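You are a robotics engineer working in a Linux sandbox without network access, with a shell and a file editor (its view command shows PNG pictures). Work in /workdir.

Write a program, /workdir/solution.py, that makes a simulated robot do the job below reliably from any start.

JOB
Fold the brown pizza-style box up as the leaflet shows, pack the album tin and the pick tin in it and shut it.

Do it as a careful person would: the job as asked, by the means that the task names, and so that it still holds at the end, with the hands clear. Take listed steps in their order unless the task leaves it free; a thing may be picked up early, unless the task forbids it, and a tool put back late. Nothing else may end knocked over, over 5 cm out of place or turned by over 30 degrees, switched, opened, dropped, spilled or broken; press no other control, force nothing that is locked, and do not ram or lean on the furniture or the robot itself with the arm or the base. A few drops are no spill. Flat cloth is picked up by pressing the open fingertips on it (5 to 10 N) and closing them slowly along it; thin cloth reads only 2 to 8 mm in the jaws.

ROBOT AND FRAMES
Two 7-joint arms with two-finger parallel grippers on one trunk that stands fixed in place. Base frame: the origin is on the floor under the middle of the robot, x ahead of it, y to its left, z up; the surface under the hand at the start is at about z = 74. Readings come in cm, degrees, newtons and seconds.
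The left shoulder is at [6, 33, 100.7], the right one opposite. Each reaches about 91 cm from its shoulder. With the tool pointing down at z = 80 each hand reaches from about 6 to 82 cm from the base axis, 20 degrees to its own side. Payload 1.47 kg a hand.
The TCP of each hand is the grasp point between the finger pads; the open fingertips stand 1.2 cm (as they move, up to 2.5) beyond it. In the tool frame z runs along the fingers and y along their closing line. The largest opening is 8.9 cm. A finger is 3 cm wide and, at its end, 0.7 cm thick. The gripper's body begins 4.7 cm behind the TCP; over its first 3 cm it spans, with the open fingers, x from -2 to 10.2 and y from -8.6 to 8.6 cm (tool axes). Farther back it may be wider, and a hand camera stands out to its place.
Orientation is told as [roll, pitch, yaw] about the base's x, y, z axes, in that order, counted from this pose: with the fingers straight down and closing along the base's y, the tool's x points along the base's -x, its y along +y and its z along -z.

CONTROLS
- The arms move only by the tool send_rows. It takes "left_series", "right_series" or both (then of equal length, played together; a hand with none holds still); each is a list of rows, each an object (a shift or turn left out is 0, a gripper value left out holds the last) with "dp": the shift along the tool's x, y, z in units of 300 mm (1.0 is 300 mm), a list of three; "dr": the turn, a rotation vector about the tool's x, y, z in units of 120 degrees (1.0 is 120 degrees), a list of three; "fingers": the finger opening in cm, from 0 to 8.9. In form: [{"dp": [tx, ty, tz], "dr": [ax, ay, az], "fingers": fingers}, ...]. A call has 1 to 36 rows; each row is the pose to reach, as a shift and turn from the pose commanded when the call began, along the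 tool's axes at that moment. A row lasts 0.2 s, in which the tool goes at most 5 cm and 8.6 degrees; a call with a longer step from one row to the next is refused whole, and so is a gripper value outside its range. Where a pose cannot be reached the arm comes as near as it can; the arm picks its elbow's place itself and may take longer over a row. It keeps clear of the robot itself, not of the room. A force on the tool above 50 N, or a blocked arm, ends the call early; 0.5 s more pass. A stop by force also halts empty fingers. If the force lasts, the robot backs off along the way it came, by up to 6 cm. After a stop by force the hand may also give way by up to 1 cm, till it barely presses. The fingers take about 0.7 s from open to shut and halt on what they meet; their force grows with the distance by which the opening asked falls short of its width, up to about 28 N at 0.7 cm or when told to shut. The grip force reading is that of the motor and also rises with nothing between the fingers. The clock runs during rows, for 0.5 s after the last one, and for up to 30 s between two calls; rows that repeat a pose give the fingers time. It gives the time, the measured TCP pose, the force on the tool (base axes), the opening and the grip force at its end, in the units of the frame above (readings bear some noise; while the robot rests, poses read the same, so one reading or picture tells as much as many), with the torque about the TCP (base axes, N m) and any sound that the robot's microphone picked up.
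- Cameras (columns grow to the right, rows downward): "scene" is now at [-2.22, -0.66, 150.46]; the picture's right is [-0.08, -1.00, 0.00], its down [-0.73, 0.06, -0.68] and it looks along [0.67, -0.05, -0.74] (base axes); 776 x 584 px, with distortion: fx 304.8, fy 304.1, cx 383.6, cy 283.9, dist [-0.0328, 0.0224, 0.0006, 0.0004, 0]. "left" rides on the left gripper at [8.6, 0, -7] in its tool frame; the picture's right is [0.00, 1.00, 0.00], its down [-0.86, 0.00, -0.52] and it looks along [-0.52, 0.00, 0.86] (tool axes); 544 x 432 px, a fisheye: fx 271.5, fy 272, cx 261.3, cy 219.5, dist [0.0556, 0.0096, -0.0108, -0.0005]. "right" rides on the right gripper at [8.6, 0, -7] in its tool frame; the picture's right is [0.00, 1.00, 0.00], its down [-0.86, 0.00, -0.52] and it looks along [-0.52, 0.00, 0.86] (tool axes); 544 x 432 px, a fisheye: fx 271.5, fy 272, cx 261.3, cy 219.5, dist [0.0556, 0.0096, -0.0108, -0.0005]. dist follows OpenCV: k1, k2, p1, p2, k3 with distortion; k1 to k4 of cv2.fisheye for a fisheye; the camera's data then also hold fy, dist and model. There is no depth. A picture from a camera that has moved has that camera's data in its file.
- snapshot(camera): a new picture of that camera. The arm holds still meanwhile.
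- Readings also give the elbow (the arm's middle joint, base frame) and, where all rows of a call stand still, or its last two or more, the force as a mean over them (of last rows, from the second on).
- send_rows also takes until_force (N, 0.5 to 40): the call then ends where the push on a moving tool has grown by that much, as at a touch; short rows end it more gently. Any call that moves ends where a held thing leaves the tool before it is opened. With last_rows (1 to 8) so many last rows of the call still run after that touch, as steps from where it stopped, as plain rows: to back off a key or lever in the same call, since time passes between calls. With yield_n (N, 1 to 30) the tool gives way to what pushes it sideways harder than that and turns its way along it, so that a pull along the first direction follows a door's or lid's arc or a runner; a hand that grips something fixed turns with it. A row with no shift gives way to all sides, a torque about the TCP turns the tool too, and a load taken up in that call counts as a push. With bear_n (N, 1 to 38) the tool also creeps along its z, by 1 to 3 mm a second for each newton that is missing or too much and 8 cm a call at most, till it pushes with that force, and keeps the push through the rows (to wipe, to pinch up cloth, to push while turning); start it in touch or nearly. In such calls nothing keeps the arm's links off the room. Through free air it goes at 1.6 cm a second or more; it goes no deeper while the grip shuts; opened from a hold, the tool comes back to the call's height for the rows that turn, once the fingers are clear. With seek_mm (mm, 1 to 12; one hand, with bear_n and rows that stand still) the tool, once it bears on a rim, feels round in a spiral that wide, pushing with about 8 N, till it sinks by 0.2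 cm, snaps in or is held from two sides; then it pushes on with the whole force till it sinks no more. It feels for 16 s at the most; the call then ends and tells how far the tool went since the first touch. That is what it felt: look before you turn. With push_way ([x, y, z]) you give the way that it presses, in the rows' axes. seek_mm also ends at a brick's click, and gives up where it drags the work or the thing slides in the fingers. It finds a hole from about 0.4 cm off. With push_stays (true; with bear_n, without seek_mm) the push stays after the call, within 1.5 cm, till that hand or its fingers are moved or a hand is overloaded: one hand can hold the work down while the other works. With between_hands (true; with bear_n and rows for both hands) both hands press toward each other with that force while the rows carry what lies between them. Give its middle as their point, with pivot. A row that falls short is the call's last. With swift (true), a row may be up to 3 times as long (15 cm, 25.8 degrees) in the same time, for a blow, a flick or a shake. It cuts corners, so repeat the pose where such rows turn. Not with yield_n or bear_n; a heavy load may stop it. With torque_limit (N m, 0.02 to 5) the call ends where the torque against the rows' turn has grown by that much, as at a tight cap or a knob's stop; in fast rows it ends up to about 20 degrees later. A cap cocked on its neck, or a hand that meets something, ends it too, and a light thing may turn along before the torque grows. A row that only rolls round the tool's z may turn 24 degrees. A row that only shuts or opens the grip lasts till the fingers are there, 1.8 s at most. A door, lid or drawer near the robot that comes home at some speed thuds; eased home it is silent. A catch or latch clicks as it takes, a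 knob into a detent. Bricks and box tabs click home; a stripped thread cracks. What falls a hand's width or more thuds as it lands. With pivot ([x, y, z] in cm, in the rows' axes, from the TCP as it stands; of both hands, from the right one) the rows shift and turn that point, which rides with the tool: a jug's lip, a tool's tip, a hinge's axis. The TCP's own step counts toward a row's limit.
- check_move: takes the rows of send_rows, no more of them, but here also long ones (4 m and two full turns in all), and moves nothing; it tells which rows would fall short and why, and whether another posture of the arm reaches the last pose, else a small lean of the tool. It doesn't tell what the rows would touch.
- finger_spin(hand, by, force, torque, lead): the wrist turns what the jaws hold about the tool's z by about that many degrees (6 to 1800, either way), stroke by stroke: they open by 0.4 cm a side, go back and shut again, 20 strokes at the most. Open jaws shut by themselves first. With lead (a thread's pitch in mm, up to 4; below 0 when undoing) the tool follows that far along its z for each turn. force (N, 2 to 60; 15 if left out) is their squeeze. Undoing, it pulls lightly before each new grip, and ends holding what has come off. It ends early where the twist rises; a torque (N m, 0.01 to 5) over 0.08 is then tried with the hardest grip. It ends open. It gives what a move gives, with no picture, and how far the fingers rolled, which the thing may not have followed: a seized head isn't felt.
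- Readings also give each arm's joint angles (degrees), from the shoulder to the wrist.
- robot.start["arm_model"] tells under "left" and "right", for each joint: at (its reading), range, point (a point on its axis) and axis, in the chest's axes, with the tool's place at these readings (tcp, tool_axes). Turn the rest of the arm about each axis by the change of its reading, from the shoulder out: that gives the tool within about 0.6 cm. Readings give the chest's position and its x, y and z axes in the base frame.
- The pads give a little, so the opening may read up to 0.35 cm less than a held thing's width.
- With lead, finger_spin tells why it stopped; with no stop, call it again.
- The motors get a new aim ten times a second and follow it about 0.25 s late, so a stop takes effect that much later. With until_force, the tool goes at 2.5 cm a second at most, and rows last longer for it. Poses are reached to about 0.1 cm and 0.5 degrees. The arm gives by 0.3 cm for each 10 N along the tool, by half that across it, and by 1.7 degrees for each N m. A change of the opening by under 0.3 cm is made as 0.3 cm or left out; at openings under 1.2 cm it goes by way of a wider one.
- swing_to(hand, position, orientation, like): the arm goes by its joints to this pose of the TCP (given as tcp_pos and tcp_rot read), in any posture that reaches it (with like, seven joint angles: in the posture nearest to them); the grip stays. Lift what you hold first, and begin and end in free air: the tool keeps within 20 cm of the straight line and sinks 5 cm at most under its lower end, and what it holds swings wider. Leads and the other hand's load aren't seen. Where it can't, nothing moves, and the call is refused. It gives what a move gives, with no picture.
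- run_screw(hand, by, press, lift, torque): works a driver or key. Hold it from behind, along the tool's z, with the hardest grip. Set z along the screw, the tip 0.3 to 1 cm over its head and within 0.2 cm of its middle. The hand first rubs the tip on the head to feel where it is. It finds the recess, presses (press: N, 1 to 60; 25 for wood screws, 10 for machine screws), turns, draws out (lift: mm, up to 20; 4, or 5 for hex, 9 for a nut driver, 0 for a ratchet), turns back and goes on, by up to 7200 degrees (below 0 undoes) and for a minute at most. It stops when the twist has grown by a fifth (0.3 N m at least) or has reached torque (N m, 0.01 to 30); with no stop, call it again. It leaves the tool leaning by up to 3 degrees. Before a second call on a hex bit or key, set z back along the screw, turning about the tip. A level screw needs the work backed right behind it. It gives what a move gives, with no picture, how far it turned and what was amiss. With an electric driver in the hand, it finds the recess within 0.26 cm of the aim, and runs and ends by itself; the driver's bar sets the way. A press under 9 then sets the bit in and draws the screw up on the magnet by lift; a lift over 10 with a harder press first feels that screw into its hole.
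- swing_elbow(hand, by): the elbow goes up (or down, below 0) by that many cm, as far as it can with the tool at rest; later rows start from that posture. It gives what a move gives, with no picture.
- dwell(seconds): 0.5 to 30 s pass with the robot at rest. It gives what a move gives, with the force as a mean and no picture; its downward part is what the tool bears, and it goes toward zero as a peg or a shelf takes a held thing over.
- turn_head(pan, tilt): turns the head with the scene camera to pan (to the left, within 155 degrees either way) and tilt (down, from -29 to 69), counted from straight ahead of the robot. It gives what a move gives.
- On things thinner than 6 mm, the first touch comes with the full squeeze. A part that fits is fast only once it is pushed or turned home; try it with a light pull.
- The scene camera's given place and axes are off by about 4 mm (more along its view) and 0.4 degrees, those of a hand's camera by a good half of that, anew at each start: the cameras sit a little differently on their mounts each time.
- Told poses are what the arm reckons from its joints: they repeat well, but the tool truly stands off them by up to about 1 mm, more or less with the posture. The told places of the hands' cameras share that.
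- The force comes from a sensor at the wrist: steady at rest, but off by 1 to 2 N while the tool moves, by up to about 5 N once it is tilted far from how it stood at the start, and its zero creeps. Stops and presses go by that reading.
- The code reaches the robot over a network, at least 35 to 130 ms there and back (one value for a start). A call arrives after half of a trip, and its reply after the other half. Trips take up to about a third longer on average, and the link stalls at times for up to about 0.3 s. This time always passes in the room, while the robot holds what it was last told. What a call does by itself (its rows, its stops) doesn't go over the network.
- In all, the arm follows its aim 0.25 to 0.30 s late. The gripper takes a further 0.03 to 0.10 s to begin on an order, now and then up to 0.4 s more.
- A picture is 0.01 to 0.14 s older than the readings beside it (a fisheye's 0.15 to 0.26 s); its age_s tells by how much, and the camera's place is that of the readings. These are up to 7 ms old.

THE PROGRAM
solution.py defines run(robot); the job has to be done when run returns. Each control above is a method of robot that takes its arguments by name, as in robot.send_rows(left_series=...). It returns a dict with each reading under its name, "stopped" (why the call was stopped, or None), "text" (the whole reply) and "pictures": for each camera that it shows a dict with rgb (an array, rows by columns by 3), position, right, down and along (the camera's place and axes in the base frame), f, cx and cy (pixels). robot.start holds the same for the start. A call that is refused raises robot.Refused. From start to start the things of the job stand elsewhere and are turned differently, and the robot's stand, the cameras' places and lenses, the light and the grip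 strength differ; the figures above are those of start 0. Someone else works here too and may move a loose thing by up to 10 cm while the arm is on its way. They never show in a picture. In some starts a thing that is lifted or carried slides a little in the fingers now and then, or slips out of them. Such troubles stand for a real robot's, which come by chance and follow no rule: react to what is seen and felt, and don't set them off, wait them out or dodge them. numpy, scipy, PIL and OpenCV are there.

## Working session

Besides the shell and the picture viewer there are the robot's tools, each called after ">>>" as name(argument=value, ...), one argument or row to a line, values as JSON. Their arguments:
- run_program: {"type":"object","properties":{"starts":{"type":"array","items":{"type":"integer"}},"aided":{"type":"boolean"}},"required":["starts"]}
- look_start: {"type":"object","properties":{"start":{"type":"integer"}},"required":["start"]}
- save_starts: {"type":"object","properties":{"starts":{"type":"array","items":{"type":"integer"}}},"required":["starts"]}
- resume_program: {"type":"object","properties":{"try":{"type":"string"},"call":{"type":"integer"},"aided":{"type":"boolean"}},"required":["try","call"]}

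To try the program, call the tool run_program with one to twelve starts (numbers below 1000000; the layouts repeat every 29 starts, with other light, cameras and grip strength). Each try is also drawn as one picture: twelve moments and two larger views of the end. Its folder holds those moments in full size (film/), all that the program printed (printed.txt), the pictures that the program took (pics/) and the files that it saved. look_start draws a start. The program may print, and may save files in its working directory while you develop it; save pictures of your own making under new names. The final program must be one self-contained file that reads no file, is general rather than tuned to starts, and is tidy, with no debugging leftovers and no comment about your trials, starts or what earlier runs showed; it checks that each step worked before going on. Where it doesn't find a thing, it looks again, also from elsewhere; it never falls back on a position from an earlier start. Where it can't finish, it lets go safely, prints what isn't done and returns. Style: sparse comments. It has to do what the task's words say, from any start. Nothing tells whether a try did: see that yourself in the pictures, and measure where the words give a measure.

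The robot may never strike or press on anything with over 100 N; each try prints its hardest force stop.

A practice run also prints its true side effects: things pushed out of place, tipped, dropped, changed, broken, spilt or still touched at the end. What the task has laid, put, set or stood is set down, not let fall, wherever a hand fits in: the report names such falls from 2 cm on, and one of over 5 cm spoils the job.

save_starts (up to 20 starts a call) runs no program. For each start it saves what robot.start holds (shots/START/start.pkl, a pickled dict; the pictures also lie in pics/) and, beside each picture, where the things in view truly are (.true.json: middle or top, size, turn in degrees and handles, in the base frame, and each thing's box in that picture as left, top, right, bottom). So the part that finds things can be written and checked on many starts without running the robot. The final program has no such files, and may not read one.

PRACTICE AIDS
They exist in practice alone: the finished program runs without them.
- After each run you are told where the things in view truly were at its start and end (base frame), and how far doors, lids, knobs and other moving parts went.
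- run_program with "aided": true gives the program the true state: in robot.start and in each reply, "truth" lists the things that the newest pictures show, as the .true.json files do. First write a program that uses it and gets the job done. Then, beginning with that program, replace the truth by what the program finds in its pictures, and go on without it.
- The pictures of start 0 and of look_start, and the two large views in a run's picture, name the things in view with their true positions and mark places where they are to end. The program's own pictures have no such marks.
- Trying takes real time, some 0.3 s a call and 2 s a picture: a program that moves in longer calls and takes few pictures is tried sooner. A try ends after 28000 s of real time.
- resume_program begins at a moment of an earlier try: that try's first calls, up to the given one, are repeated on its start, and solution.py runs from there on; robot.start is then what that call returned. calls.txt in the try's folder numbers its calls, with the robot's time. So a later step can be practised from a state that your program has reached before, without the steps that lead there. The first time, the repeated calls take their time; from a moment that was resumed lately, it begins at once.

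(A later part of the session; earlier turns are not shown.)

```bash
cd /workdir; cat f/b_rig.py; cat f/z_dev.py
```

```text
class Rig:
    """Moves the arms along poses given in the base frame."""

    def __init__(self, robot):
        self.robot, self.now, self.sounds = robot, robot.start, ""
        self.aim = {h: self.pose(h) for h in HANDS}

    def pose(self, hand):
        R = Rotation.from_euler("xyz", self.now[hand + "_tcp_rot"], degrees=True).as_matrix() @ DOWN
        return Pose(self.now[hand + "_tcp_pos"], R, self.width(hand))

    def width(self, hand):
        return self.now[hand + "_width"]

    def force(self, hand):
        return np.array(self.now[hand + "_wrist_force"])

    def miss(self, hand):
        return np.linalg.norm(self.pose(hand).p - self.aim[hand].p)

    def resync(self, hand):
        self.aim[hand] = self.pose(hand).opened(self.aim[hand].gap)

    def hear(self, reply):
        self.sounds += str(reply.get("heard") or "")

    def note(self, reply):
        self.now = reply
        self.hear(reply)

    def rows(self, hand, poses):
        a = self.aim[hand]
        rows, gap = [], a.gap
        for q in poses:
            rows.append({"dp": (a.R.T @ (q.p - a.p) / 30).tolist(), "dr": (rotvec(a.R.T @ q.R) / 120).tolist()})
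            if q.gap is not None and q.gap != gap:
                gap = q.gap
                rows[-1]["fingers"] = float(np.clip(gap, 0, 8.9))
        return rows

    def play(self, tracks, **options):
        """Runs the tracks together; returns why they were stopped, or None."""
        n = max(len(t) for t in tracks.values())
        tracks = {h: t + t[-1:] * (n - len(t)) for h, t in tracks.items()}
        for i in range(0, n, 36):
            part = {h: t[i:i + 36] for h, t in tracks.items()}
            self.note(self.robot.send_rows(**{h + "_series": self.rows(h, t) for h, t in part.items()}, **options))
            stop = self.now["stopped"]
            for h, t in part.items():
                gap = self.aim[h].gap if t[-1].gap is None else t[-1].gap
                self.aim[h] = (self.pose(h) if stop else t[-1]).opened(gap)
            if stop:
                return stop

    def track(self, hand, poses, step=4.8, angle=8.4):
        out = [self.aim[hand]]
        for q in poses:
            out += between(out[-1], q, step, angle)
        return out[1:]

    def attempt(self, hand, *poses, step=4.8, angle=8.4, **options):
        return self.play({hand: self.track(hand, poses, step, angle)}, **options)

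    def move(self, hand, *poses, step=4.8, angle=8.4, **options):
        """Goes through the poses; card that springs out of the jaws doesn't end the move."""
        path = self.track(hand, poses, step, angle)
        for _ in range(len(path) + 3):
            stop = self.play({hand: path[:36]}, **options)
            if stop and "left the tool" not in stop:
                raise Trouble(f"the {hand} hand was stopped: {stop}")
            if stop:
                here = self.aim[hand]
                k = int(np.argmin([np.linalg.norm(q.p - here.p) for q in path[:36]]))
                self.aim[hand] = here.opened(None)
                path = between(here, path[k], step, angle) + path[k + 1:]
            else:
                path = path[36:]
            if not path:
                return

    def grip(self, hand, gap):
        self.play({hand: [self.aim[hand].opened(gap)]})

    def wait(self, seconds):
        self.note(self.robot.dwell(seconds=seconds))

    def travel(self, height=13, **goals):
        """Takes the hands to their goals over the top of the box."""
        tracks = {}
        for h, q in goals.items():
            a = self.aim[h]
            way = [p.shifted(Z * max(0, TABLE + height - p.p[2])) for p in (a, q)] + [q]
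            if np.linalg.norm(rotvec(a.R.T @ q.R)) > 120:
                way.insert(1, Pose((way[0].p + way[1].p) / 2, upright(0)))
            tracks[h] = self.track(h, way)
        stop = self.play(tracks)
        if stop:
            raise Trouble(f"a hand was stopped on its way: {stop}")
        for h, q in goals.items():
            if self.miss(h) > 0.2:
                self.resync(h)
                self.move(h, q)
            if self.miss(h) > 0.8:
                raise Trouble(f"the {h} hand can't get to its place")

    def rise(self, *hands, height=13):
        for h in hands:
            self.resync(h)
        self.play({h: self.track(h, [self.aim[h].shifted(Z * max(0.1, TABLE + height - self.aim[h].p[2]))])
                   for h in hands})
        for h in hands:
            self.resync(h)

    def press(self, hand, force, **options):
        q = self.aim[hand]
        self.play({hand: [q] * 5}, bear_n=force, push_way=(q.R.T @ -Z).tolist(), **options)
        self.resync(hand)

    def settle(self, hand, q):
        """Brings the arm to a pose of heading 0 with its elbow up and its wrist unwound."""
        inward = -SIDE[hand] * bearing(q.p - [6, 33 * SIDE[hand], 0])
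        like = [inward, 15, 0, 105, 0, 60, inward]
        rpy = Rotation.from_matrix(q.R @ DOWN).as_euler("xyz", degrees=True)
        try:
            self.note(self.robot.swing_to(hand=hand, position=q.p.tolist(), orientation=rpy.tolist(), like=like))
        except self.robot.Refused:
            return False
        self.resync(hand)
        return True

    def let_go(self):
        """Slackens any grip and draws the hands back along their fingers, the more leaning one first."""
        for h in sorted(HANDS, key=lambda h: -self.pose(h).R[2, 2]):
            self.resync(h)
            if self.aim[h].p[2] < TABLE + 20:
                if self.aim[h].gap == 0 and self.width(h) > 0.12:
                    self.grip(h, self.width(h) + 1.5)
                self.attempt(h, self.aim[h].shifted(-6 * self.aim[h].R[:, 2]), step=1.5)

    def wound(self, hand):
        return abs(self.now[hand + "_joint angles"][2]) > 40


import pickle, time, traceback
np.set_printoptions(precision=2, suppress=True, linewidth=200)
_log = open('log.txt', 'w')
def print(*a):
    _log.write(' '.join(str(x) for x in a) + '\n'); _log.flush()
NAMES = {'right side': ('side', -1), 'left side': ('side', 1), 'right lid wing': ('wing', -1), 'left lid wing': ('wing', 1),
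         'right front ear': ('ear', -1, 1), 'left front ear': ('ear', 1, 1), 'right back ear': ('ear', -1, -1), 'left back ear': ('ear', 1, -1),
         'front wall': 'front', 'wall top': 'top', 'inner wall': 'inner', 'back wall': 'back', 'lid': 'lid', 'lid flap': 'flap'}
SHORT = {k: (k if isinstance(k, str) else k[0][0] + ''.join('+' if x > 0 else '-' for x in k[1:])) for k in SHAPE.keys}
TRUE, COUNT, PICS = {}, [0], []
def read_truth(T):
    if isinstance(T, dict): T = T['things']
    T = {t['name'].replace('brown pizza-style box', '').strip(): t for t in T or []}
    got = {}
    for n, t in T.items():
        if n in NAMES: got[NAMES[n]] = t['now']
        if n in ('album tin', 'pick tin'): got[n] = (*t['centre'], t['yaw'])
    if '' in T:
        c, yaw = T['']['centre'], T['']['yaw'] + 180
        for n in ('back wall', 'lid', 'front wall', 'inner wall', 'lid flap'):
            if n in T:
                yaw = bearing(np.array(T[n]['axis']) * (1 if n in ('front wall', 'inner wall') else -1)); break
        got.update(x=c[0], y=c[1], yaw=yaw)
    return got
_hear = Rig.hear
def hear(self, reply):
    _hear(self, reply)
    if reply.get('heard'): print(f"   [{reply.get('clock', 0):.0f}] HEARD", reply['heard'])
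    if reply.get('stopped'): print(f"   [{reply.get('clock', 0):.0f}] STOP", reply['stopped'][:110])
    if reply.get('pictures') and reply.get('truth'): TRUE.update(read_truth(reply['truth']))
Rig.hear = hear
def save(eyes, views, kind, **more):
    COUNT[0] += 1
    pics = [(v.name, {**{k: x for k, x in v.lens.items() if k != 'rgb'}, 'png': cv2.imencode('.png', v.lens['rgb'])[1]}) for v in views]
    pickle.dump(dict(pics=pics, true=dict(TRUE), state=dict(eyes.state), locked=eyes.locked, clock=eyes.rig.now['clock'], table=(JOB[0].edge, JOB[0].corner), **more), open(f'{COUNT[0]:03d}_{kind}.pkl', 'wb'))
    return f"[{eyes.rig.now['clock']:.0f}] {kind}{COUNT[0]}"
def err(s):
    return np.array([wrap(s[k] - TRUE[k]) for k in ('x', 'y', 'yaw')]) if 'x' in TRUE else ''
_track, _unmoved, _take, _tin, _cal, _disc = Eyes.track, Eyes.unmoved, Eyes.take, Eyes.tin, Eyes.calibrate, Eyes.discover
LAST_SHOWN = {}
def take(self, *c):
    PICS[:] = _take(self, *c); return list(PICS)
def track(self, views, moved=(), **k):
    before = dict(self.state); ok = _track(self, views, moved, **k); s = self.state
    ks = [k for k in SHAPE.keys[1:] if k in moved or abs(s[k] - LAST_SHOWN.get(k, 0)) > 2.5 or (k in TRUE and abs(TRUE[k] - LAST_SHOWN.get((k, 't'), 0)) > 2.5)]
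    for k in ks: LAST_SHOWN[k], LAST_SHOWN[k, 't'] = s[k], TRUE.get(k, 0)
    print(save(self, views, 'look', before=before, moved=moved), f"q{self.quality:.2f} {s['x']:.1f} {s['y']:.1f} {wrap(s['yaw']):.1f}", err(s),
          ' '.join(f"{SHORT[k]}={s[k]:.0f}" + (f"({TRUE[k]:.0f})" if k in TRUE else '') for k in ks), '' if ok else 'FAILED')
    return ok
def unmoved(self, camera):
    ok = _unmoved(self, camera); tag = save(self, PICS, 'conf')
    if not ok or self.quality < 0.75: print('  ', tag, ok, f"q{self.quality:.2f}")
    return ok
def tin(self, t, camera, near, radius):
    p = _tin(self, t, camera, near, radius)
    print('  ', save(self, PICS, 'tin', tin=tuple(t), near=(*near.o[:2], near.yaw), radius=radius), t.name, camera, p and np.array([*p.o[:2], p.yaw]), np.array(TRUE.get(t.name, [])))
    return p
def calibrate(self, views):
    _cal(self, views); print(save(self, views, 'cal'), err(self.state), *[np.array([self.state[h, k] for k in range(6)]) for h in HANDS], 'table', JOB[0].edge, JOB[0].corner)
def discover(self):
    ok = _disc(self); print(save(self, PICS, 'disc'), ok, err(self.state)); return ok
def peek(self, hand, cam=None):
    r = self.rig.now; got = {}
    if PEEK == 0: return
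    if PEEK > 1:
        q = self.rig.robot.snapshot(camera=cam or hand); self.rig.hear({'heard': q.get('heard')}); got = read_truth(q.get('truth'))
    print(f"   [{r['clock']:.0f}] {hand[0]} F{r[hand + '_wrist_force']} w{r[hand + '_width']}", ' '.join(f"{SHORT[k]}={v:.0f}" for k, v in got.items() if k in SHORT and abs(v - TRUE.get(k, 0)) > 2.5))
Eyes.track, Eyes.unmoved, Eyes.take, Eyes.tin, Eyes.calibrate, Eyes.discover, Eyes.peek = track, unmoved, take, tin, calibrate, discover, peek
JOB = []
FIRST, LAST, PEEK, RESUME = 0, 99, 1, None
def run(robot):
    job = Job(robot); JOB.append(job)
    if RESUME:
        job.eyes.state, job.eyes.locked, (job.edge, job.corner) = RESUME
        job.look()
    try:
        for i, (name, step) in enumerate(job.steps()):
            if FIRST <= i <= LAST:
                print(f"[{job.rig.now['clock']:.0f}] STEP {i} {name}")
                step()
        print('DONE')
    except Exception:
        print(traceback.format_exc()[-700:])
```

```bash
cd /workdir; cat f/c_see.py
```

```text
def blank():
    """The panels: key, parent, and the outline, whose first edge is the crease."""
    def mirrored(half):
        return [(-half[0][0], half[0][1])] + half + [(-u, v) for u, v in half[:0:-1]]

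    side = [(9.15, -7.3), (9.15, 7.3), (14.37, 7.3), (14.37, -7.3)]
    ear = [(9.4, 7.3), (14.18, 7.3), (14.18, 11.35), (13.15, 13.23), (9.4, 13.23)]
    wing = [(8.7, -26.4), (8.7, -13.5), (10.35, -14.2), (11.8, -16.0), (13.1, -18.6), (13.1, -24.8)]
    panels = [("base", None, mirrored([(9.15, -7.6), (9.15, 7.7)])),
              ("front", "base", mirrored([(9.15, 7.7), (9.15, 13.0)])),
              ("top", "front", mirrored([(9.0, 13.0), (9.0, 13.7)])),
              ("inner", "top", mirrored([(8.8, 13.7), (8.5, 18.7)])),
              ("back", "base", mirrored([(9.15, -7.6), (9.15, -12.9)])),
              ("lid", "back", mirrored([(8.7, -12.9), (8.7, -27.2)])),
              ("flap", "lid", mirrored([(8.15, -27.2), (7.0, -31.6)]))]
    for s in (1, -1):
        panels.append((("side", s), "base", np.array(side) * [s, 1]))
        panels += [(("ear", s, t), ("side", s), np.array(ear) * [s, t]) for t in (1, -1)]
        panels.append((("wing", s), "lid", np.array(wing) * [s, 1]))
    return panels


class Shape:
    """The blank as hinged panels, with their edges cut into short pieces that can be sought in a picture."""

    def __init__(self):
        self.keys, parents, outlines = zip(*blank())
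        self.parents = [self.keys.index(k) if k else None for k in parents]
        self.outlines = [np.c_[np.array(o, float), np.zeros(len(o))] for o in outlines]
        self.bounds = np.zeros((len(outlines), 6, 3)) - [0, 0, 1]
        pieces = []
        for i, outline in enumerate(self.outlines):
            for j, (a, b) in enumerate(zip(outline, np.roll(outline, -1, 0))):
                out = unit(np.cross(b - a, Z))
                out *= np.sign(out @ (a - outline.mean(0)))
                self.bounds[i, j] = *out[:2], -out @ a
                n = int(np.linalg.norm(b - a) / 2 + 0.6)
                pieces += [(a + (b - a) * (k + 0.5) / n, (b - a) / n, out, i, j == 0 and i > 0) for k in range(n)]
        pieces = [p for p in pieces if not (p[0][1] > 18.6 and 2.5 < abs(p[0][0]) < 7)]  # the tabs
        self.middle, self.span, self.out, self.panel, self.crease = map(np.array, zip(*pieces))
        self.folds = [np.cross(self.bounds[i, 0] * [-1, -1, 0], Z) for i in range(len(outlines))]

    def frames(self, state):
        R, t = [turn(Z, state["yaw"])], [np.array([state["x"], state["y"], TABLE + 0.15])]
        for key, k, outline, axis in list(zip(self.keys, self.parents, self.outlines, self.folds))[1:]:
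            R.append(R[k] @ turn(axis, state[key]))
            t.append(t[k] + (R[k] - R[-1]) @ outline[0])
        return np.array(R), np.array(t)

    def corners(self, state):
        return [outline @ R.T + t for outline, R, t in zip(self.outlines, *self.frames(state))]

    def place(self, frames, points, panel):
        return np.einsum("nij,nj->ni", frames[0][panel], points) + frames[1][panel]

    def covered(self, frames, eye, points, panel):
        R, t = frames
        a, b = np.einsum("pji,pj->pi", R, eye - t), np.einsum("pji,npj->npi", R, points[:, None] - t)
        k = a[:, 2] / (a[:, 2] - b[..., 2] + 1e-9)
        hit = a + k[..., None] * (b - a)
        hit[..., 2] = 1
        inside = (np.einsum("npi,pei->npe", hit, self.bounds) < 0).all(2) & (k > 0) & (k < 1.01)
        inside[np.arange(len(points)), panel] = False
        return inside.any(1)

    def below(self, key):
        """The pieces that move with a hinge."""
        found = [self.keys.index(key)]
        for i, k in enumerate(self.parents):
            found += [i] * (k in found)
        return np.isin(self.panel, found) & ~(self.crease & (self.panel == found[0]))


SHAPE = Shape()


class View:
    """One picture, with measures of colour that don't depend on the light."""

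    def __init__(self, name, picture, gap=0.0):
        self.name, self.lens = name, picture
        self.log = np.log(picture["rgb"].astype(np.float32) + 6)
        soft = cv2.GaussianBlur(self.log, (0, 0), 0.8)
        light, warm, red = soft[..., 1], soft[..., 0] - soft[..., 2], soft[..., 0] - soft[..., 1]
        white = (light > np.percentile(light, 60)) & (warm < 0.25) & (warm > -0.15)
        self.light, self.warm, self.red = (m - np.median(m[white]) if white.any() else m for m in (light, warm, red))
        dark = cv2.morphologyEx(np.uint8((self.light < -1.0) & (np.abs(self.warm) < 0.3)), cv2.MORPH_OPEN, np.ones((5, 5)))
        self.lit = 1 - cv2.dilate(dark, np.ones((7, 7))).astype(np.float32)
        rows, columns = (np.indices(dark.shape).T - [picture["cy"], picture["cx"]]).T / picture["f"]
        fingers = (rows > 0.05) & (np.abs(columns) < 0.055 + 0.045 * gap + 0.6 * rows)
        self.clear = np.float32(np.where(fingers, self.lit, 1) * (rows < 0.55 if name in HANDS else 1))
        self.lit *= self.clear
        self.mount(np.zeros(6))

    def mount(self, fix):
        """Corrects the camera's given place (cm) and turn (degrees), in its own axes."""
        axes = np.array([self.lens[k] for k in ("right", "down", "along")])
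        self.eye, self.axes = self.lens["position"] + fix[:3] @ axes, cv2.Rodrigues(np.radians(fix[3:]))[0] @ axes

    def project(self, points):
        c, k = self.lens, self.lens["dist"]
        x, y, z = np.moveaxis((points - self.eye) @ self.axes.T, -1, 0)
        if c["model"] == "fisheye":
            r = np.hypot(x, y) + 1e-9
            t = np.minimum(np.arctan2(r, z), 1.45)
            s = t * np.polyval([*k[3::-1], 1], t * t) / r
            a, b = x * s, y * s
        else:
            x, y = x / np.maximum(z, 1), y / np.maximum(z, 1)
            r2 = x * x + y * y
            s = np.polyval([k[4], k[1], k[0], 1], r2)
            a = x * s + 2 * k[2] * x * y + k[3] * (r2 + 2 * x * x)
            b = y * s + 2 * k[3] * x * y + k[2] * (r2 + 2 * y * y)
        return np.stack([c["cx"] + c["f"] * a, c["cy"] + c["fy"] * b], -1)

    def sample(self, image, pixels):
        spots = pixels.reshape(len(pixels), -1, 2).astype(np.float32)
        return cv2.remap(image, spots, None, cv2.INTER_LINEAR).reshape(pixels.shape[:-1] + image.shape[2:])

    def plan(self, image, xs, ys, z=0.0):
        """The picture as seen from above, rows along x and columns along y, at a height over the table."""
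        return self.sample(image, self.project(np.stack(np.broadcast_arrays(xs[:, None], ys, TABLE + z), -1)))

    def cardboard(self):
        """1 on brown card, -1 on the pale table, 0 on anything else."""
        card = (self.warm > 0.2) & (self.warm < 0.95) & (self.red < 0.06 + 0.4 * self.warm)
        return (card - 1.0 * (np.abs(self.warm) < 0.17)).astype(np.float32) * self.lit

    def paint(self, colour):
        share = (-self.warm - 0.1) / 0.2 if colour == "blue" else (self.red - 0.4 * self.warm - 0.08) / 0.15
        return np.clip(share, 0, 1) * self.lit


class Edges:
    """The pieces of the box's edges that a view shows, and how well the picture bears them out at each offset."""

    def __init__(self, view, state, radius, pieces=True):
        s, frames = SHAPE, SHAPE.frames(state)
        i = np.flatnonzero(pieces & (s.panel >= 0))
        panel = s.panel[i]
        eye = np.einsum("nji,nj->ni", frames[0][panel], view.eye - frames[1][panel]) - s.middle[i]
        level = np.abs([state.get(k, 0) for k in s.keys])[panel] < 20
        line = s.crease[i] & level
        hidden = s.covered(frames, view.eye, s.place(frames, s.middle[i] + s.out[i] * np.where(line, -0.3, 0.5)[:, None], panel), panel)
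        face = np.sign(eye[:, 2]) * (np.einsum("ni,ni->n", eye, s.out[i]) < 0) * 2 - np.sign(eye[:, 2])
        local = s.middle[i] + Z * 0.15 * np.where(line, 1, face)[:, None]
        middle, other, inward, a, b = (view.project(s.place(frames, local + d, panel)) for d in
                                       (0, -Z * 0.3 * face[:, None], -0.3 * s.out[i], -s.span[i] / 2, s.span[i] / 2))
        length = np.linalg.norm(b - a, axis=1) + 1e-6
        normal = (b - a)[:, ::-1] * [1, -1] / length[:, None]
        normal *= np.where(np.einsum("ni,ni->n", normal, 2 * middle - inward - other) < 0, -1, 1)[:, None]
        keep = ~hidden & (length > 5) & ~(line & ((eye[:, 2] < 0) | np.isin(panel, (2, 3))))
        keep &= (view.sample(view.clear, np.stack([a, b, middle + 4 * normal, middle - 4 * normal], 1)) > 0.9).all(1)
        width = np.einsum("ni,ni->n", normal, middle - other) * (face * eye[:, 2] < 0) * ~s.crease[i]
        self.view, self.local, self.panel, self.normal = view, local[keep], panel[keep], normal[keep]
        self.line = line[keep]
        self.pixels, self.offsets = middle[keep], np.arange(-radius, radius + 0.1, 0.5)
        self.match = np.zeros((0, len(self.offsets)))
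        if keep.any():
            self.match = self.respond((b - a)[keep], width[keep])

    def respond(self, span, width):
        def profile(shift):
            across = (self.offsets + np.reshape(shift, (-1, 1)))[..., None] * self.normal[:, None]
            along = np.linspace(-0.4, 0.4, 6)[:, None] * span[:, None]
            spots = self.pixels[:, None, None] + along[:, :, None] + across[:, None]
            return self.view.sample(self.view.log, spots).mean(1)

        def step(centre):
            rise = profile(centre + 1) - profile(centre - 1)
            return np.hypot(0.7 * rise.mean(2), 1.5 * (rise[..., 0] - rise[..., 2]))

        def stripe(centre, half, kind):
            middle, a, b = (profile(centre + d).mean(2) for d in (0, -half, half))
            return np.maximum(0, kind((a + b) / 2 - middle) - 0.4 * np.abs(a - b))

        cut = 0.5 * step(-width) + 1.5 * stripe(-width / 2, np.abs(width) / 2 + 1.5, np.abs)
        e = np.where(self.line[:, None], 3 * stripe(0, 3, np.positive),
                     step(0) + cut * np.clip(width / 1.5, 0, 1)[:, None])
        return e / (e + 0.2)

    def shift(self, state):
        moved = self.view.project(SHAPE.place(SHAPE.frames(state), self.local, self.panel))
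        return np.einsum("ni,ni->n", moved - self.pixels, self.normal)

    def peaks(self):
        pull = np.exp(-0.5 * (self.offsets / (1.5 * self.offsets[-1])) ** 2)
        k = np.clip(np.argmax(self.match * pull, 1), 1, len(self.offsets) - 2)
        a, b, c = (self.match[np.arange(len(k)), k + d] for d in (-1, 0, 1))
        return self.offsets[k] + 0.25 * np.clip((c - a) / np.maximum(2 * b - a - c, 1e-6), -1, 1), b


def mounted(views, state):
    for view in views:
        view.mount(np.array([state.get((view.name, k), 0.0) for k in range(6)]))


def refine(views, state, spread, radii=(8, 5, 3, 2)):
    """Fits the entries of the state that spread names, each held to its first value by that much."""
    keys, first, state = list(spread), dict(state), dict(state)
    prior = np.diag([spread[k] ** -2.0 for k in keys])
    for radius in radii:
        mounted(views, state)
        edges = [Edges(view, state, radius) for view in views]
        offset, strength = np.concatenate([e.peaks() for e in edges], 1)
        J = np.zeros((len(offset), len(keys)))
        for j, key in enumerate(keys):
            nudged = {**state, key: state.get(key, 0) + 0.02}
            mounted(views, nudged)
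            J[:, j] = np.concatenate([e.shift(nudged) for e in edges]) / 0.02
        drift, d = np.array([state.get(k, 0) - first.get(k, 0) for k in keys]), np.zeros(len(keys))
        for scale in (radius, radius / 2, radius / 3, radius / 4):
            w = np.clip(strength - 0.2, 0, 1) / (1 + ((offset - J @ d) / scale) ** 2) ** 2
            d = np.linalg.solve(J.T * w @ J + prior, J.T * w @ offset - prior @ drift)
        state.update({k: state.get(k, 0) + x for k, x in zip(keys, d)})
    mounted(views, state)
    return state


def support(views, state, pieces=True):
    """For each visible piece of edge, how clearly the pictures show it there."""
    return np.concatenate([Edges(view, state, 1, pieces).match.max(1) for view in views])


def hinge(views, state, key, angles):
    scores = [np.sum(support(views, {**state, key: a}, SHAPE.below(key)) - 0.3) for a in angles]
    return float(angles[np.argmax(scores)])


def search(views, maps, solid, near, radius, spins, size, cell):
    """Slides a solid's outline over the maps, seen from above. Gives the best score and place, near a guess."""
    half = int(size / cell)
    grid = np.arange(-half - int(radius / cell), half + int(radius / cell) + 1) * cell
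    plans = [view.plan(m, near.o[0] + grid, near.o[1] + grid) for view, m in zip(views, maps)]
    best, band = (-9, near), np.ones((11, 11))
    for yaw in near.yaw + np.array(spins):
        total, parts = 0, solid(Frame(*near.o[:2], yaw))
        for view, plan in zip(views, plans):
            mask = np.zeros((2 * half + 1, 2 * half + 1), np.uint8)
            for p in parts:
                p = view.eye + (p - view.eye) * (view.eye[2] - TABLE) / np.maximum(view.eye[2] - p[:, 2:], 5)
                p = (p - near.o)[:, 1::-1] / cell + half
                cv2.fillConvexPoly(mask, cv2.convexHull(np.int32(p * 16)), 1, shift=4)
            rim, ring = mask - cv2.erode(mask, band), cv2.dilate(mask, band) - mask
            pattern = 0.6 * rim / rim.sum() + 0.4 * mask / mask.sum() - ring / ring.sum()
            total = total + cv2.matchTemplate(plan, np.float32(pattern), cv2.TM_CCORR) / len(views)
        i, j = np.unravel_index(np.argmax(total), total.shape)
        if total[i, j] > best[0]:
            best = total[i, j], Frame(near.o[0] + grid[i + half], near.o[1] + grid[j + half], yaw)
    return best


def placed(state, box):
    return {**state, "x": box.o[0], "y": box.o[1], "yaw": box.yaw}


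def border(white, seen, width):
    """The column at which the share of white pixels rises most, and by how much."""
    sums = [np.convolve(m.sum(0), np.ones(width), "valid") for m in (white * seen, seen)]
    share = sums[0] / (sums[1] + 10 * width)
    rise = (share[width:] - share[:-width]) * (sums[1][:-width] > 10 * width)
    return np.argmax(rise) + width, rise.max()


def pale_table(views, box):
    """The x of the pale table's near edge and the y of its left border, or None."""
    xs, ys = np.arange(22, 92, 0.1), np.arange(66, -66, -0.2)
    u, v, _ = np.moveaxis((np.stack(np.broadcast_arrays(xs[:, None], ys, TABLE), -1) - box.o) @ box.R, -1, 0)
    free = (np.abs(u) > np.where(np.abs(v + 6) < 21, 16, 11)) | (np.abs(v + 6.5) > 27)
    seen = np.array([free & (w.plan(w.clear * (w.light > -3), xs, ys) > 0.9) for w in views], float)
    white = np.array([w.plan(np.float32((np.abs(w.warm) < 0.18) & (w.light > -0.7)), xs, ys) for w in views])
    j, across = border(*(np.vstack(m[:, xs > 44]) for m in (white, seen)), 20)
    near = [w.name in HANDS for w in views]
    i, along = border(*(np.hstack(m[near, :400, j + 10:]).T for m in (white, seen)), 20)
    return (xs[i] - 0.05, ys[j]) if min(across, along) > 0.4 else None


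class Eyes:
    """Keeps the box's place, the angles of its creases and the corrections of the hands' cameras."""
    PLACE = {"x": 2, "y": 2, "yaw": 4}

    def __init__(self, rig):
        self.rig, self.locked = rig, ()
        self.state = placed({key: 0.0 for key in SHAPE.keys[1:]}, Frame(58, -5, 0))

    @property
    def box(self):
        return Frame(self.state["x"], self.state["y"], self.state["yaw"])

    def expect(self, box):
        self.state = placed(self.state, box)

    def take(self, *cameras):
        views = []
        self.rig.wait(0.5)
        for name in cameras:
            reply = self.rig.robot.snapshot(camera=name)
            self.rig.hear(reply)
            views.append(View(name, reply["pictures"][name], self.rig.width(name) if name in HANDS else 0))
        mounted(views, self.state)
        return views

    def outline(self, views, radius, spins):
        return search(views, [v.cardboard() for v in views], lambda box: SHAPE.corners(placed(self.state, box)),
                      self.box, radius, spins, 45, 0.5)

    def discover(self):
        """Seeks the box all over the table with the head's camera."""
        views = self.take("scene")
        self.expect(Frame(56, -5, 0))
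        score, box = self.outline(views, 32, range(0, 360, 6))
        self.expect(box)
        self.expect(self.outline(views, 4, range(-6, 7, 2))[1])
        return score > 0.8

    def track(self, views, moved=(), spin=18):
        """Fits the box to the views, with any angle for the creases just moved. Tells whether it fits."""
        bent = {k: 4 for k in SHAPE.keys[1:] if (abs(self.state[k]) > 10 or k in moved) and k not in self.locked}
        fits = []
        for box in (self.box, self.outline(views, 13, range(-spin, spin + 1, 3))[1]):
            state = refine(views, placed(self.state, box), self.PLACE)
            for key in list(moved) * 2:
                state[key] = hinge(views, state, key, np.arange(0, 112, 2))
                state = refine(views, state, self.PLACE, (3,))
            state = refine(views, state, {**self.PLACE, **bent}, (4, 3, 2, 2))
            seen = support(views, state)
            fits.append((np.sum(seen > 0.35) / max(len(seen), 60), state))
        self.quality, state = max(fits, key=lambda f: f[0])
        if self.quality > 0.5:
            self.state = state
        return self.quality > 0.5

    def unmoved(self, camera):
        views = self.take(camera)
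        state = refine(views, self.state, self.PLACE)
        seen = support(views, state)
        self.quality = np.mean(seen > 0.35) if len(seen) > 12 else 1
        return self.quality > 0.5 and np.hypot(state["x"] - self.state["x"], state["y"] - self.state["y"]) < 0.7

    def calibrate(self, views):
        spread = {(h, k): 0.3 for h in HANDS for k in range(6)}
        self.state = refine(views, self.state, {**self.PLACE, **spread}, (6, 4, 3, 2, 2, 1.5))

    def tin(self, tin, camera, near, radius):
        def solid(place):
            return [np.array([place(u * tin.length / 2, v * tin.width / 2, z)
                              for u in (-1, 1) for v in (-1, 1) for z in (0, tin.height)])]

        views = self.take(camera)
        maps = [views[0].paint(tin.colour)]
        _, place = search(views, maps, solid, near, radius, range(0, 180, 10), 10, 0.3)
        score, place = search(views, maps, solid, place, 1.5, range(-10, 11), 10, 0.12)
        return place if score > 0.4 else None
```

```bash
cd /workdir; sed -n 1,280p f/d_job.py
```

```text
def arc(crease, out, R, r, angle):
    """The shut fingers bearing on the underside of a panel that is folded by angle, r from its crease."""
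    along, normal = (out * np.cos(a) + Z * np.sin(a) for a in np.radians([angle, angle - 90]))
    across = R[:, 0] * np.sign(R[2, 0] or 1)
    level = 180 - np.degrees(np.arccos(-R[2, 2]))
    shift = np.interp(angle, [level - 35, level + 10], [-1, 1]) * (across @ along)
    return at(crease + Z * 0.15 + along * (r + HALF_FINGER * shift)
              + normal * (0.15 + HALF_FINGER * abs(across @ normal)), R)


def behind_ear(box, su, sv, angle):
    c, s = polar(1, angle)
    off = 0.15 + HALF_FINGER * abs(c) + 1.2 * abs(s)
    return at(box(su * (9.25 - 4 * s + off * c), sv * (7.3 + 4 * c + off * s), 1.3), upright(wrap(box.yaw, 180)))


def jaws(box, a, b):
    """The pose that puts the outer fingertip at a and the inner one at b, both given as (v, z)."""
    gap, tilt = np.linalg.norm(a - b), np.degrees(np.arctan2(b[1] - a[1], a[0] - b[0]))
    return at(box(0, *(a + b) / 2), upright(wrap(box.yaw, 180), tilt, box.yaw - 90), [0, 0, reach(gap)], gap)


def on_wall(wall, d):
    return np.array([7.7, 0.15]) + polar(d, wall) + polar(0.15, wall - 90)


def on_inner(roll, d):
    return np.array([7.7, 5.45]) + polar(0.7, 90 + roll / 2) + polar(d, 90 + roll) + polar(0.15, roll)


def on_lid(lid, d):
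    return np.array([-7.6, 5.45]) + polar(d, 90 - lid) + polar(0.15, 180 - lid)


def on_flap(lid, flap, d):
    return np.array([-7.6, 5.45]) + polar(14.3, 90 - lid) + polar(d, 90 - lid - flap) + polar(0.15, 180 - lid - flap)


def shoulder(hand):
    return np.array([6, 33 * SIDE[hand], TABLE])


def parked(hand):
    return Pose([46, 46 * SIDE[hand], TABLE + 25], upright(0))


class Job:
    def __init__(self, robot):
        self.rig = Rig(robot)
        self.eyes = Eyes(self.rig)
        self.edge = self.corner = None
        self.loose = ()

    @property
    def box(self):
        return self.eyes.box

    @property
    def facing(self):
        """1 when the front wall points to the robot's left, -1 when it points to its right."""
        return 1 if abs(self.box.yaw) < 90 else -1

    def angle(self, *key):
        return self.eyes.state[key if len(key) > 1 else key[0]]

    def bend(self, angles):
        """Notes which creases the next look has to measure, and where they should come to rest."""
        self.eyes.state.update(angles)
        self.loose = tuple(angles)

    def watch(self, height=24):
        rig, (x, y, _) = self.rig, self.box(0, -5)
        x, y = np.clip(x, 42, 56), np.clip(y, -19, 19)
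        poses = {h: Pose([x, y + 17 * SIDE[h], TABLE + height], upright(0), 0.0) for h in HANDS}
        rig.rise(*HANDS, height=15)
        rig.travel(20, **poses)
        for h in HANDS:
            if rig.wound(h):
                rig.settle(h, poses[h])
        return self.eyes.take(*HANDS)

    def look(self):
        for height in (24, 28, 21):
            views = self.watch(height)
            if self.eyes.track(views, self.loose):
                self.loose = ()
                return views
            self.rig.travel(22, **{h: parked(h) for h in HANDS})
            self.eyes.discover()
            self.loose = tuple(k for k in SHAPE.keys[1:] if self.eyes.state[k] > 10 and k not in self.eyes.locked)
        raise Lost("the box can't be made out")

    def until(self, done, action, failure, tries=3):
        """Acts and looks till the result is there."""
        for n in range(tries):
            if done():
                return
            try:
                action(n)
            except Trouble as trouble:
                print(f"{trouble}; looking again")
                self.rig.let_go()
            self.look()
        if not done():
            raise Lost(failure)

    def confirm(self, hand):
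        if not self.eyes.unmoved(hand):
            raise Trouble("the box isn't where it was")

    def touch(self, hand, q, force, above=7):
        """Comes down on the box and keeps bearing on it."""
        self.rig.travel(**{hand: q.shifted(Z * above)})
        self.confirm(hand)
        self.rig.move(hand, q)
        self.rig.press(hand, force, push_stays=True)

    def hold(self, hand, u, v, force=15, lean=20):
        self.touch(hand, at(self.box(u, v, 0.9), upright(0, lean, -90 * SIDE[hand])), force, 10)

    def fold(self, hand, crease, out, R, r, peak, wait, clear=4):
        """Gets a finger under a panel that overhangs the table and takes it round."""
        rig, a = self.rig, arc(crease, out, R, r, 0)
        rig.travel(**{hand: a.shifted(out * clear + Z * 3)})
        rig.move(hand, a.shifted(out * clear - Z * 1.8), a.shifted(-Z * 1.8), step=2, until_force=12)
        self.sweep(hand, [arc(crease, out, R, r, t) for t in np.linspace(-10, peak, int(peak / 6))], wait)
        rig.move(hand, rig.aim[hand].shifted(out * 4 + Z * 4))

    def sweep(self, hand, path, wait):
        """Card springs back, so it is bent well beyond its place and kept there a while."""
        self.rig.move(hand, *path)
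        self.rig.wait(wait)
        self.eyes.peek(hand)
        self.rig.move(hand, *path[:int(len(path) * 0.4):-2])

    def drag(self, goal):
        """Slides the flat blank under the open fingertips."""
        rig, box = self.rig, self.box
        spin = wrap(goal.yaw - box.yaw)
        spots = dict(zip(HANDS, sorted([box(0, 3, 0.6), box(0, -21, 0.6)], key=lambda p: -p[1])))
        far = max(HANDS, key=lambda h: np.linalg.norm(spots[h] - shoulder(h)))
        if np.linalg.norm(spots[far] - shoulder(far)) > 68:
            rig.move(far, parked(far))
            spots = {h: box(0, -7, 0.6) for h in HANDS if h != far}
        rig.travel(**{h: at(p, upright(wrap(box.yaw, 180)), [0, 0, reach(8.9)], 8.9) for h, p in spots.items()})
        rig.play({h: [rig.aim[h]] * 4 for h in spots}, bear_n=10)
        for h in spots:
            rig.resync(h)
        # The card lags behind the fingers. It is drawn nearer first, away from the things behind it.
        dx, dy, _ = 1.15 * (goal.o - box.o)
        way = glide([[0, 0, 0], [0.8 * dx, 0, 0], [dx, dy, 1.3 * spin]], np.array([1, 1, 2.5]))
        self.eyes.expect(box.towards(goal, 0.9, spin * (len(spots) - 1)))
        rig.play({h: [box.carried(rig.aim[h], Frame(*np.r_[box.o[:2], box.yaw] + d)) for d in way] for h in spots},
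                 bear_n=10)

    def carry(self, goal):
        """Pinches a raised side and swings the box to the goal, its lid passing over the table's edge."""
        rig, box = self.rig, self.box
        spin = wrap(goal.yaw + 90) - wrap(box.yaw + 90)
        hand, other = HANDS[::-1] if spin > 30 else HANDS
        near = -SIDE[hand] if abs(spin) > 30 else -self.facing
        side = near if self.angle("side", near) > 45 else -near
        heading = wrap(box.yaw + spin / 2 + 90 - 45 * SIDE[hand], 180) + 45 * SIDE[hand] - spin / 2
        q = at(box(side * 9.3, -4, 2.2), upright(heading), gap=4.0)
        rig.move(other, parked(other))
        rig.travel(**{hand: q.shifted(Z * 8)})
        self.confirm(hand)
        rig.move(hand, q)
        rig.grip(hand, 0.0)
        n = int(max(abs(spin) / 6, np.linalg.norm(goal.o - box.o))) + 3
        raised = Pose(q.p + Z * 0.7, turn(box.u, -1.5) @ q.R)
        path = [box.carried(raised, box.towards(goal, k, spin)).shifted(X * abs(spin) / 70 * np.sin(np.pi * k))
                for k in np.linspace(0, 1, n)]
        rig.attempt(hand, *path, box.carried(rig.aim[hand], goal))
        here = rig.aim[hand]
        swing = here.R @ q.R.T
        self.eyes.expect(Frame(*(here.p + swing @ (box.o - q.p))[:2], bearing(swing @ box.u)))
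        rig.grip(hand, 3.5)
        rig.rise(hand)
        rig.move(hand, Pose([45, 15 * SIDE[hand], TABLE + 20], upright(0)))

    def bring(self, goal, v=0.0, slack=1.2):
        """Takes the box to the goal, most exactly at v, where a finger is to pass the table's edge."""
        def there():
            dx, dy, _ = self.box(0, v) - goal(0, v)
            return -1 < dx < slack and abs(dy) < 2.5 and abs(wrap(self.box.yaw - goal.yaw)) < 4

        def shift(_):
            (self.carry if max(self.angle("side", s) for s in (1, -1)) > 45 else self.drag)(goal)

        self.until(there, shift, "the box doesn't stay where it is put", 10)

    def station(self, facing):
        """Where the near panels overhang the table's edge, clear of the table on the left."""
        y = np.clip(self.corner - 25, -17, -11)
        return Frame(self.edge + 9.5, y + 6, 0) if facing == 1 else Frame(self.edge + 6, y, 177)

    def survey(self):
        rig, eyes = self.rig, self.eyes
        rig.play({h: [rig.aim[h].opened(0.0)] for h in HANDS})
        for y in (26, 40, 16):
            for h in HANDS:
                q = Pose([48, y * SIDE[h], TABLE + 27], upright(0))
                if not rig.settle(h, q):
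                    rig.travel(22, **{h: q})
            table = eyes.discover() and pale_table(eyes.take("scene", *HANDS), self.box)
            if table:
                self.edge, self.corner = table
                return self.look()
        raise Lost("the box or the table's edge can't be found")

    def calibrate(self):
        """Sees the flat blank from two headings, which shows how the cameras sit on the hands."""
        self.bring(self.station(self.facing))
        views = self.look()
        self.rig.travel(20, **{h: Pose(self.box(0, -6, 22) + 12 * SIDE[h] * Y, upright(80 * SIDE[h])) for h in HANDS})
        self.eyes.calibrate(views + self.eyes.take(*HANDS))

    def fold_sides(self):
        def fold(n):
            self.bring(self.station(w))
            box, R = self.box, upright(0, 40, 0)
            self.rig.travel(left=Pose([self.edge - 3.5, box.o[1] + 6, TABLE + 14], R))
            self.hold("right", 2 * w, -4 * w, lean=25)
            self.bend({("side", -w): 78})
            self.fold("left", box(-9.2 * w, 2.5 * w), -w * box.u, R, 4.2, 142, 5 + 5 * n)

        for w in (self.facing, -self.facing):
            self.until(lambda: self.angle("side", -w) > 68, fold, "a side doesn't stay up")

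    def fold_ears(self):
        def flat_ones():
            return [su for su in (1, -1) if self.angle("ear", su, sv) < least]

        def fold(n):
            self.bring(self.station(-1), slack=2)
            hand, holder = HANDS[::-sv]
            ears = flat_ones()
            self.hold(holder, 0, -3.5 * sv, lean=25)
            self.bend({("ear", su, sv): least + 6 for su in ears})
            for su in ears:
                path = [behind_ear(self.box, su, sv, t) for t in np.linspace(-20, peak + 4 * n, 22)]
                self.rig.travel(**{hand: path[0]})
                self.sweep(hand, path, 4 + 5 * n)
                self.rig.rise(hand)

        for sv, peak, least in ((1, 148, 77), (-1, 166, 87)):
            self.until(lambda: not flat_ones(), fold, "an ear doesn't stay in")

    def raise_front(self):
        def fold(n):
            self.bring(self.station(-1), 15, 1.0)
            box, R = self.box, upright(-100, 40, 80)
            self.rig.travel(right=at(box(8.3, 24, 12), R))
            if key == "top":
                self.hold("left", -0.5, 10, force=18)
                self.bend({"top": 60})
                self.fold("right", box(8.3, 13.2), box.v, R, 4.3, 120, 2 + 3 * n)
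            else:
                self.hold("left", -1, -4, lean=15)
                self.bend({"front": 45})
                self.fold("right", box(8.3, 7.7), box.v, R, 4.0, 90, 2 + 3 * n, clear=7.5)
                self.rig.move("right", self.rig.aim["right"].shifted(box.v * 5 + Z * 2))

        for key, least in (("top", 45), ("front", 35)):
            self.until(lambda: self.angle(key) > least, fold, "the front wall doesn't take its bend")

    def roll_front(self):
        rig = self.rig

        def locked():
            return self.angle("front") > 75 and "click" in rig.sounds

        def steady():
            """Bearing on the back ears stands the sides upright, which keeps the front ears under the wall's top."""
            R = upright(self.box.yaw - 90, 12, self.box.yaw + 90)
            self.touch("left", at(self.box(0, -7.1, 6.4), R, [0, 0, reach(8.9)], 8.9), 15)
            self.eyes.peek("left", "right")
            self.bend({k: 90 for k in ("front",) + SIDES})
```

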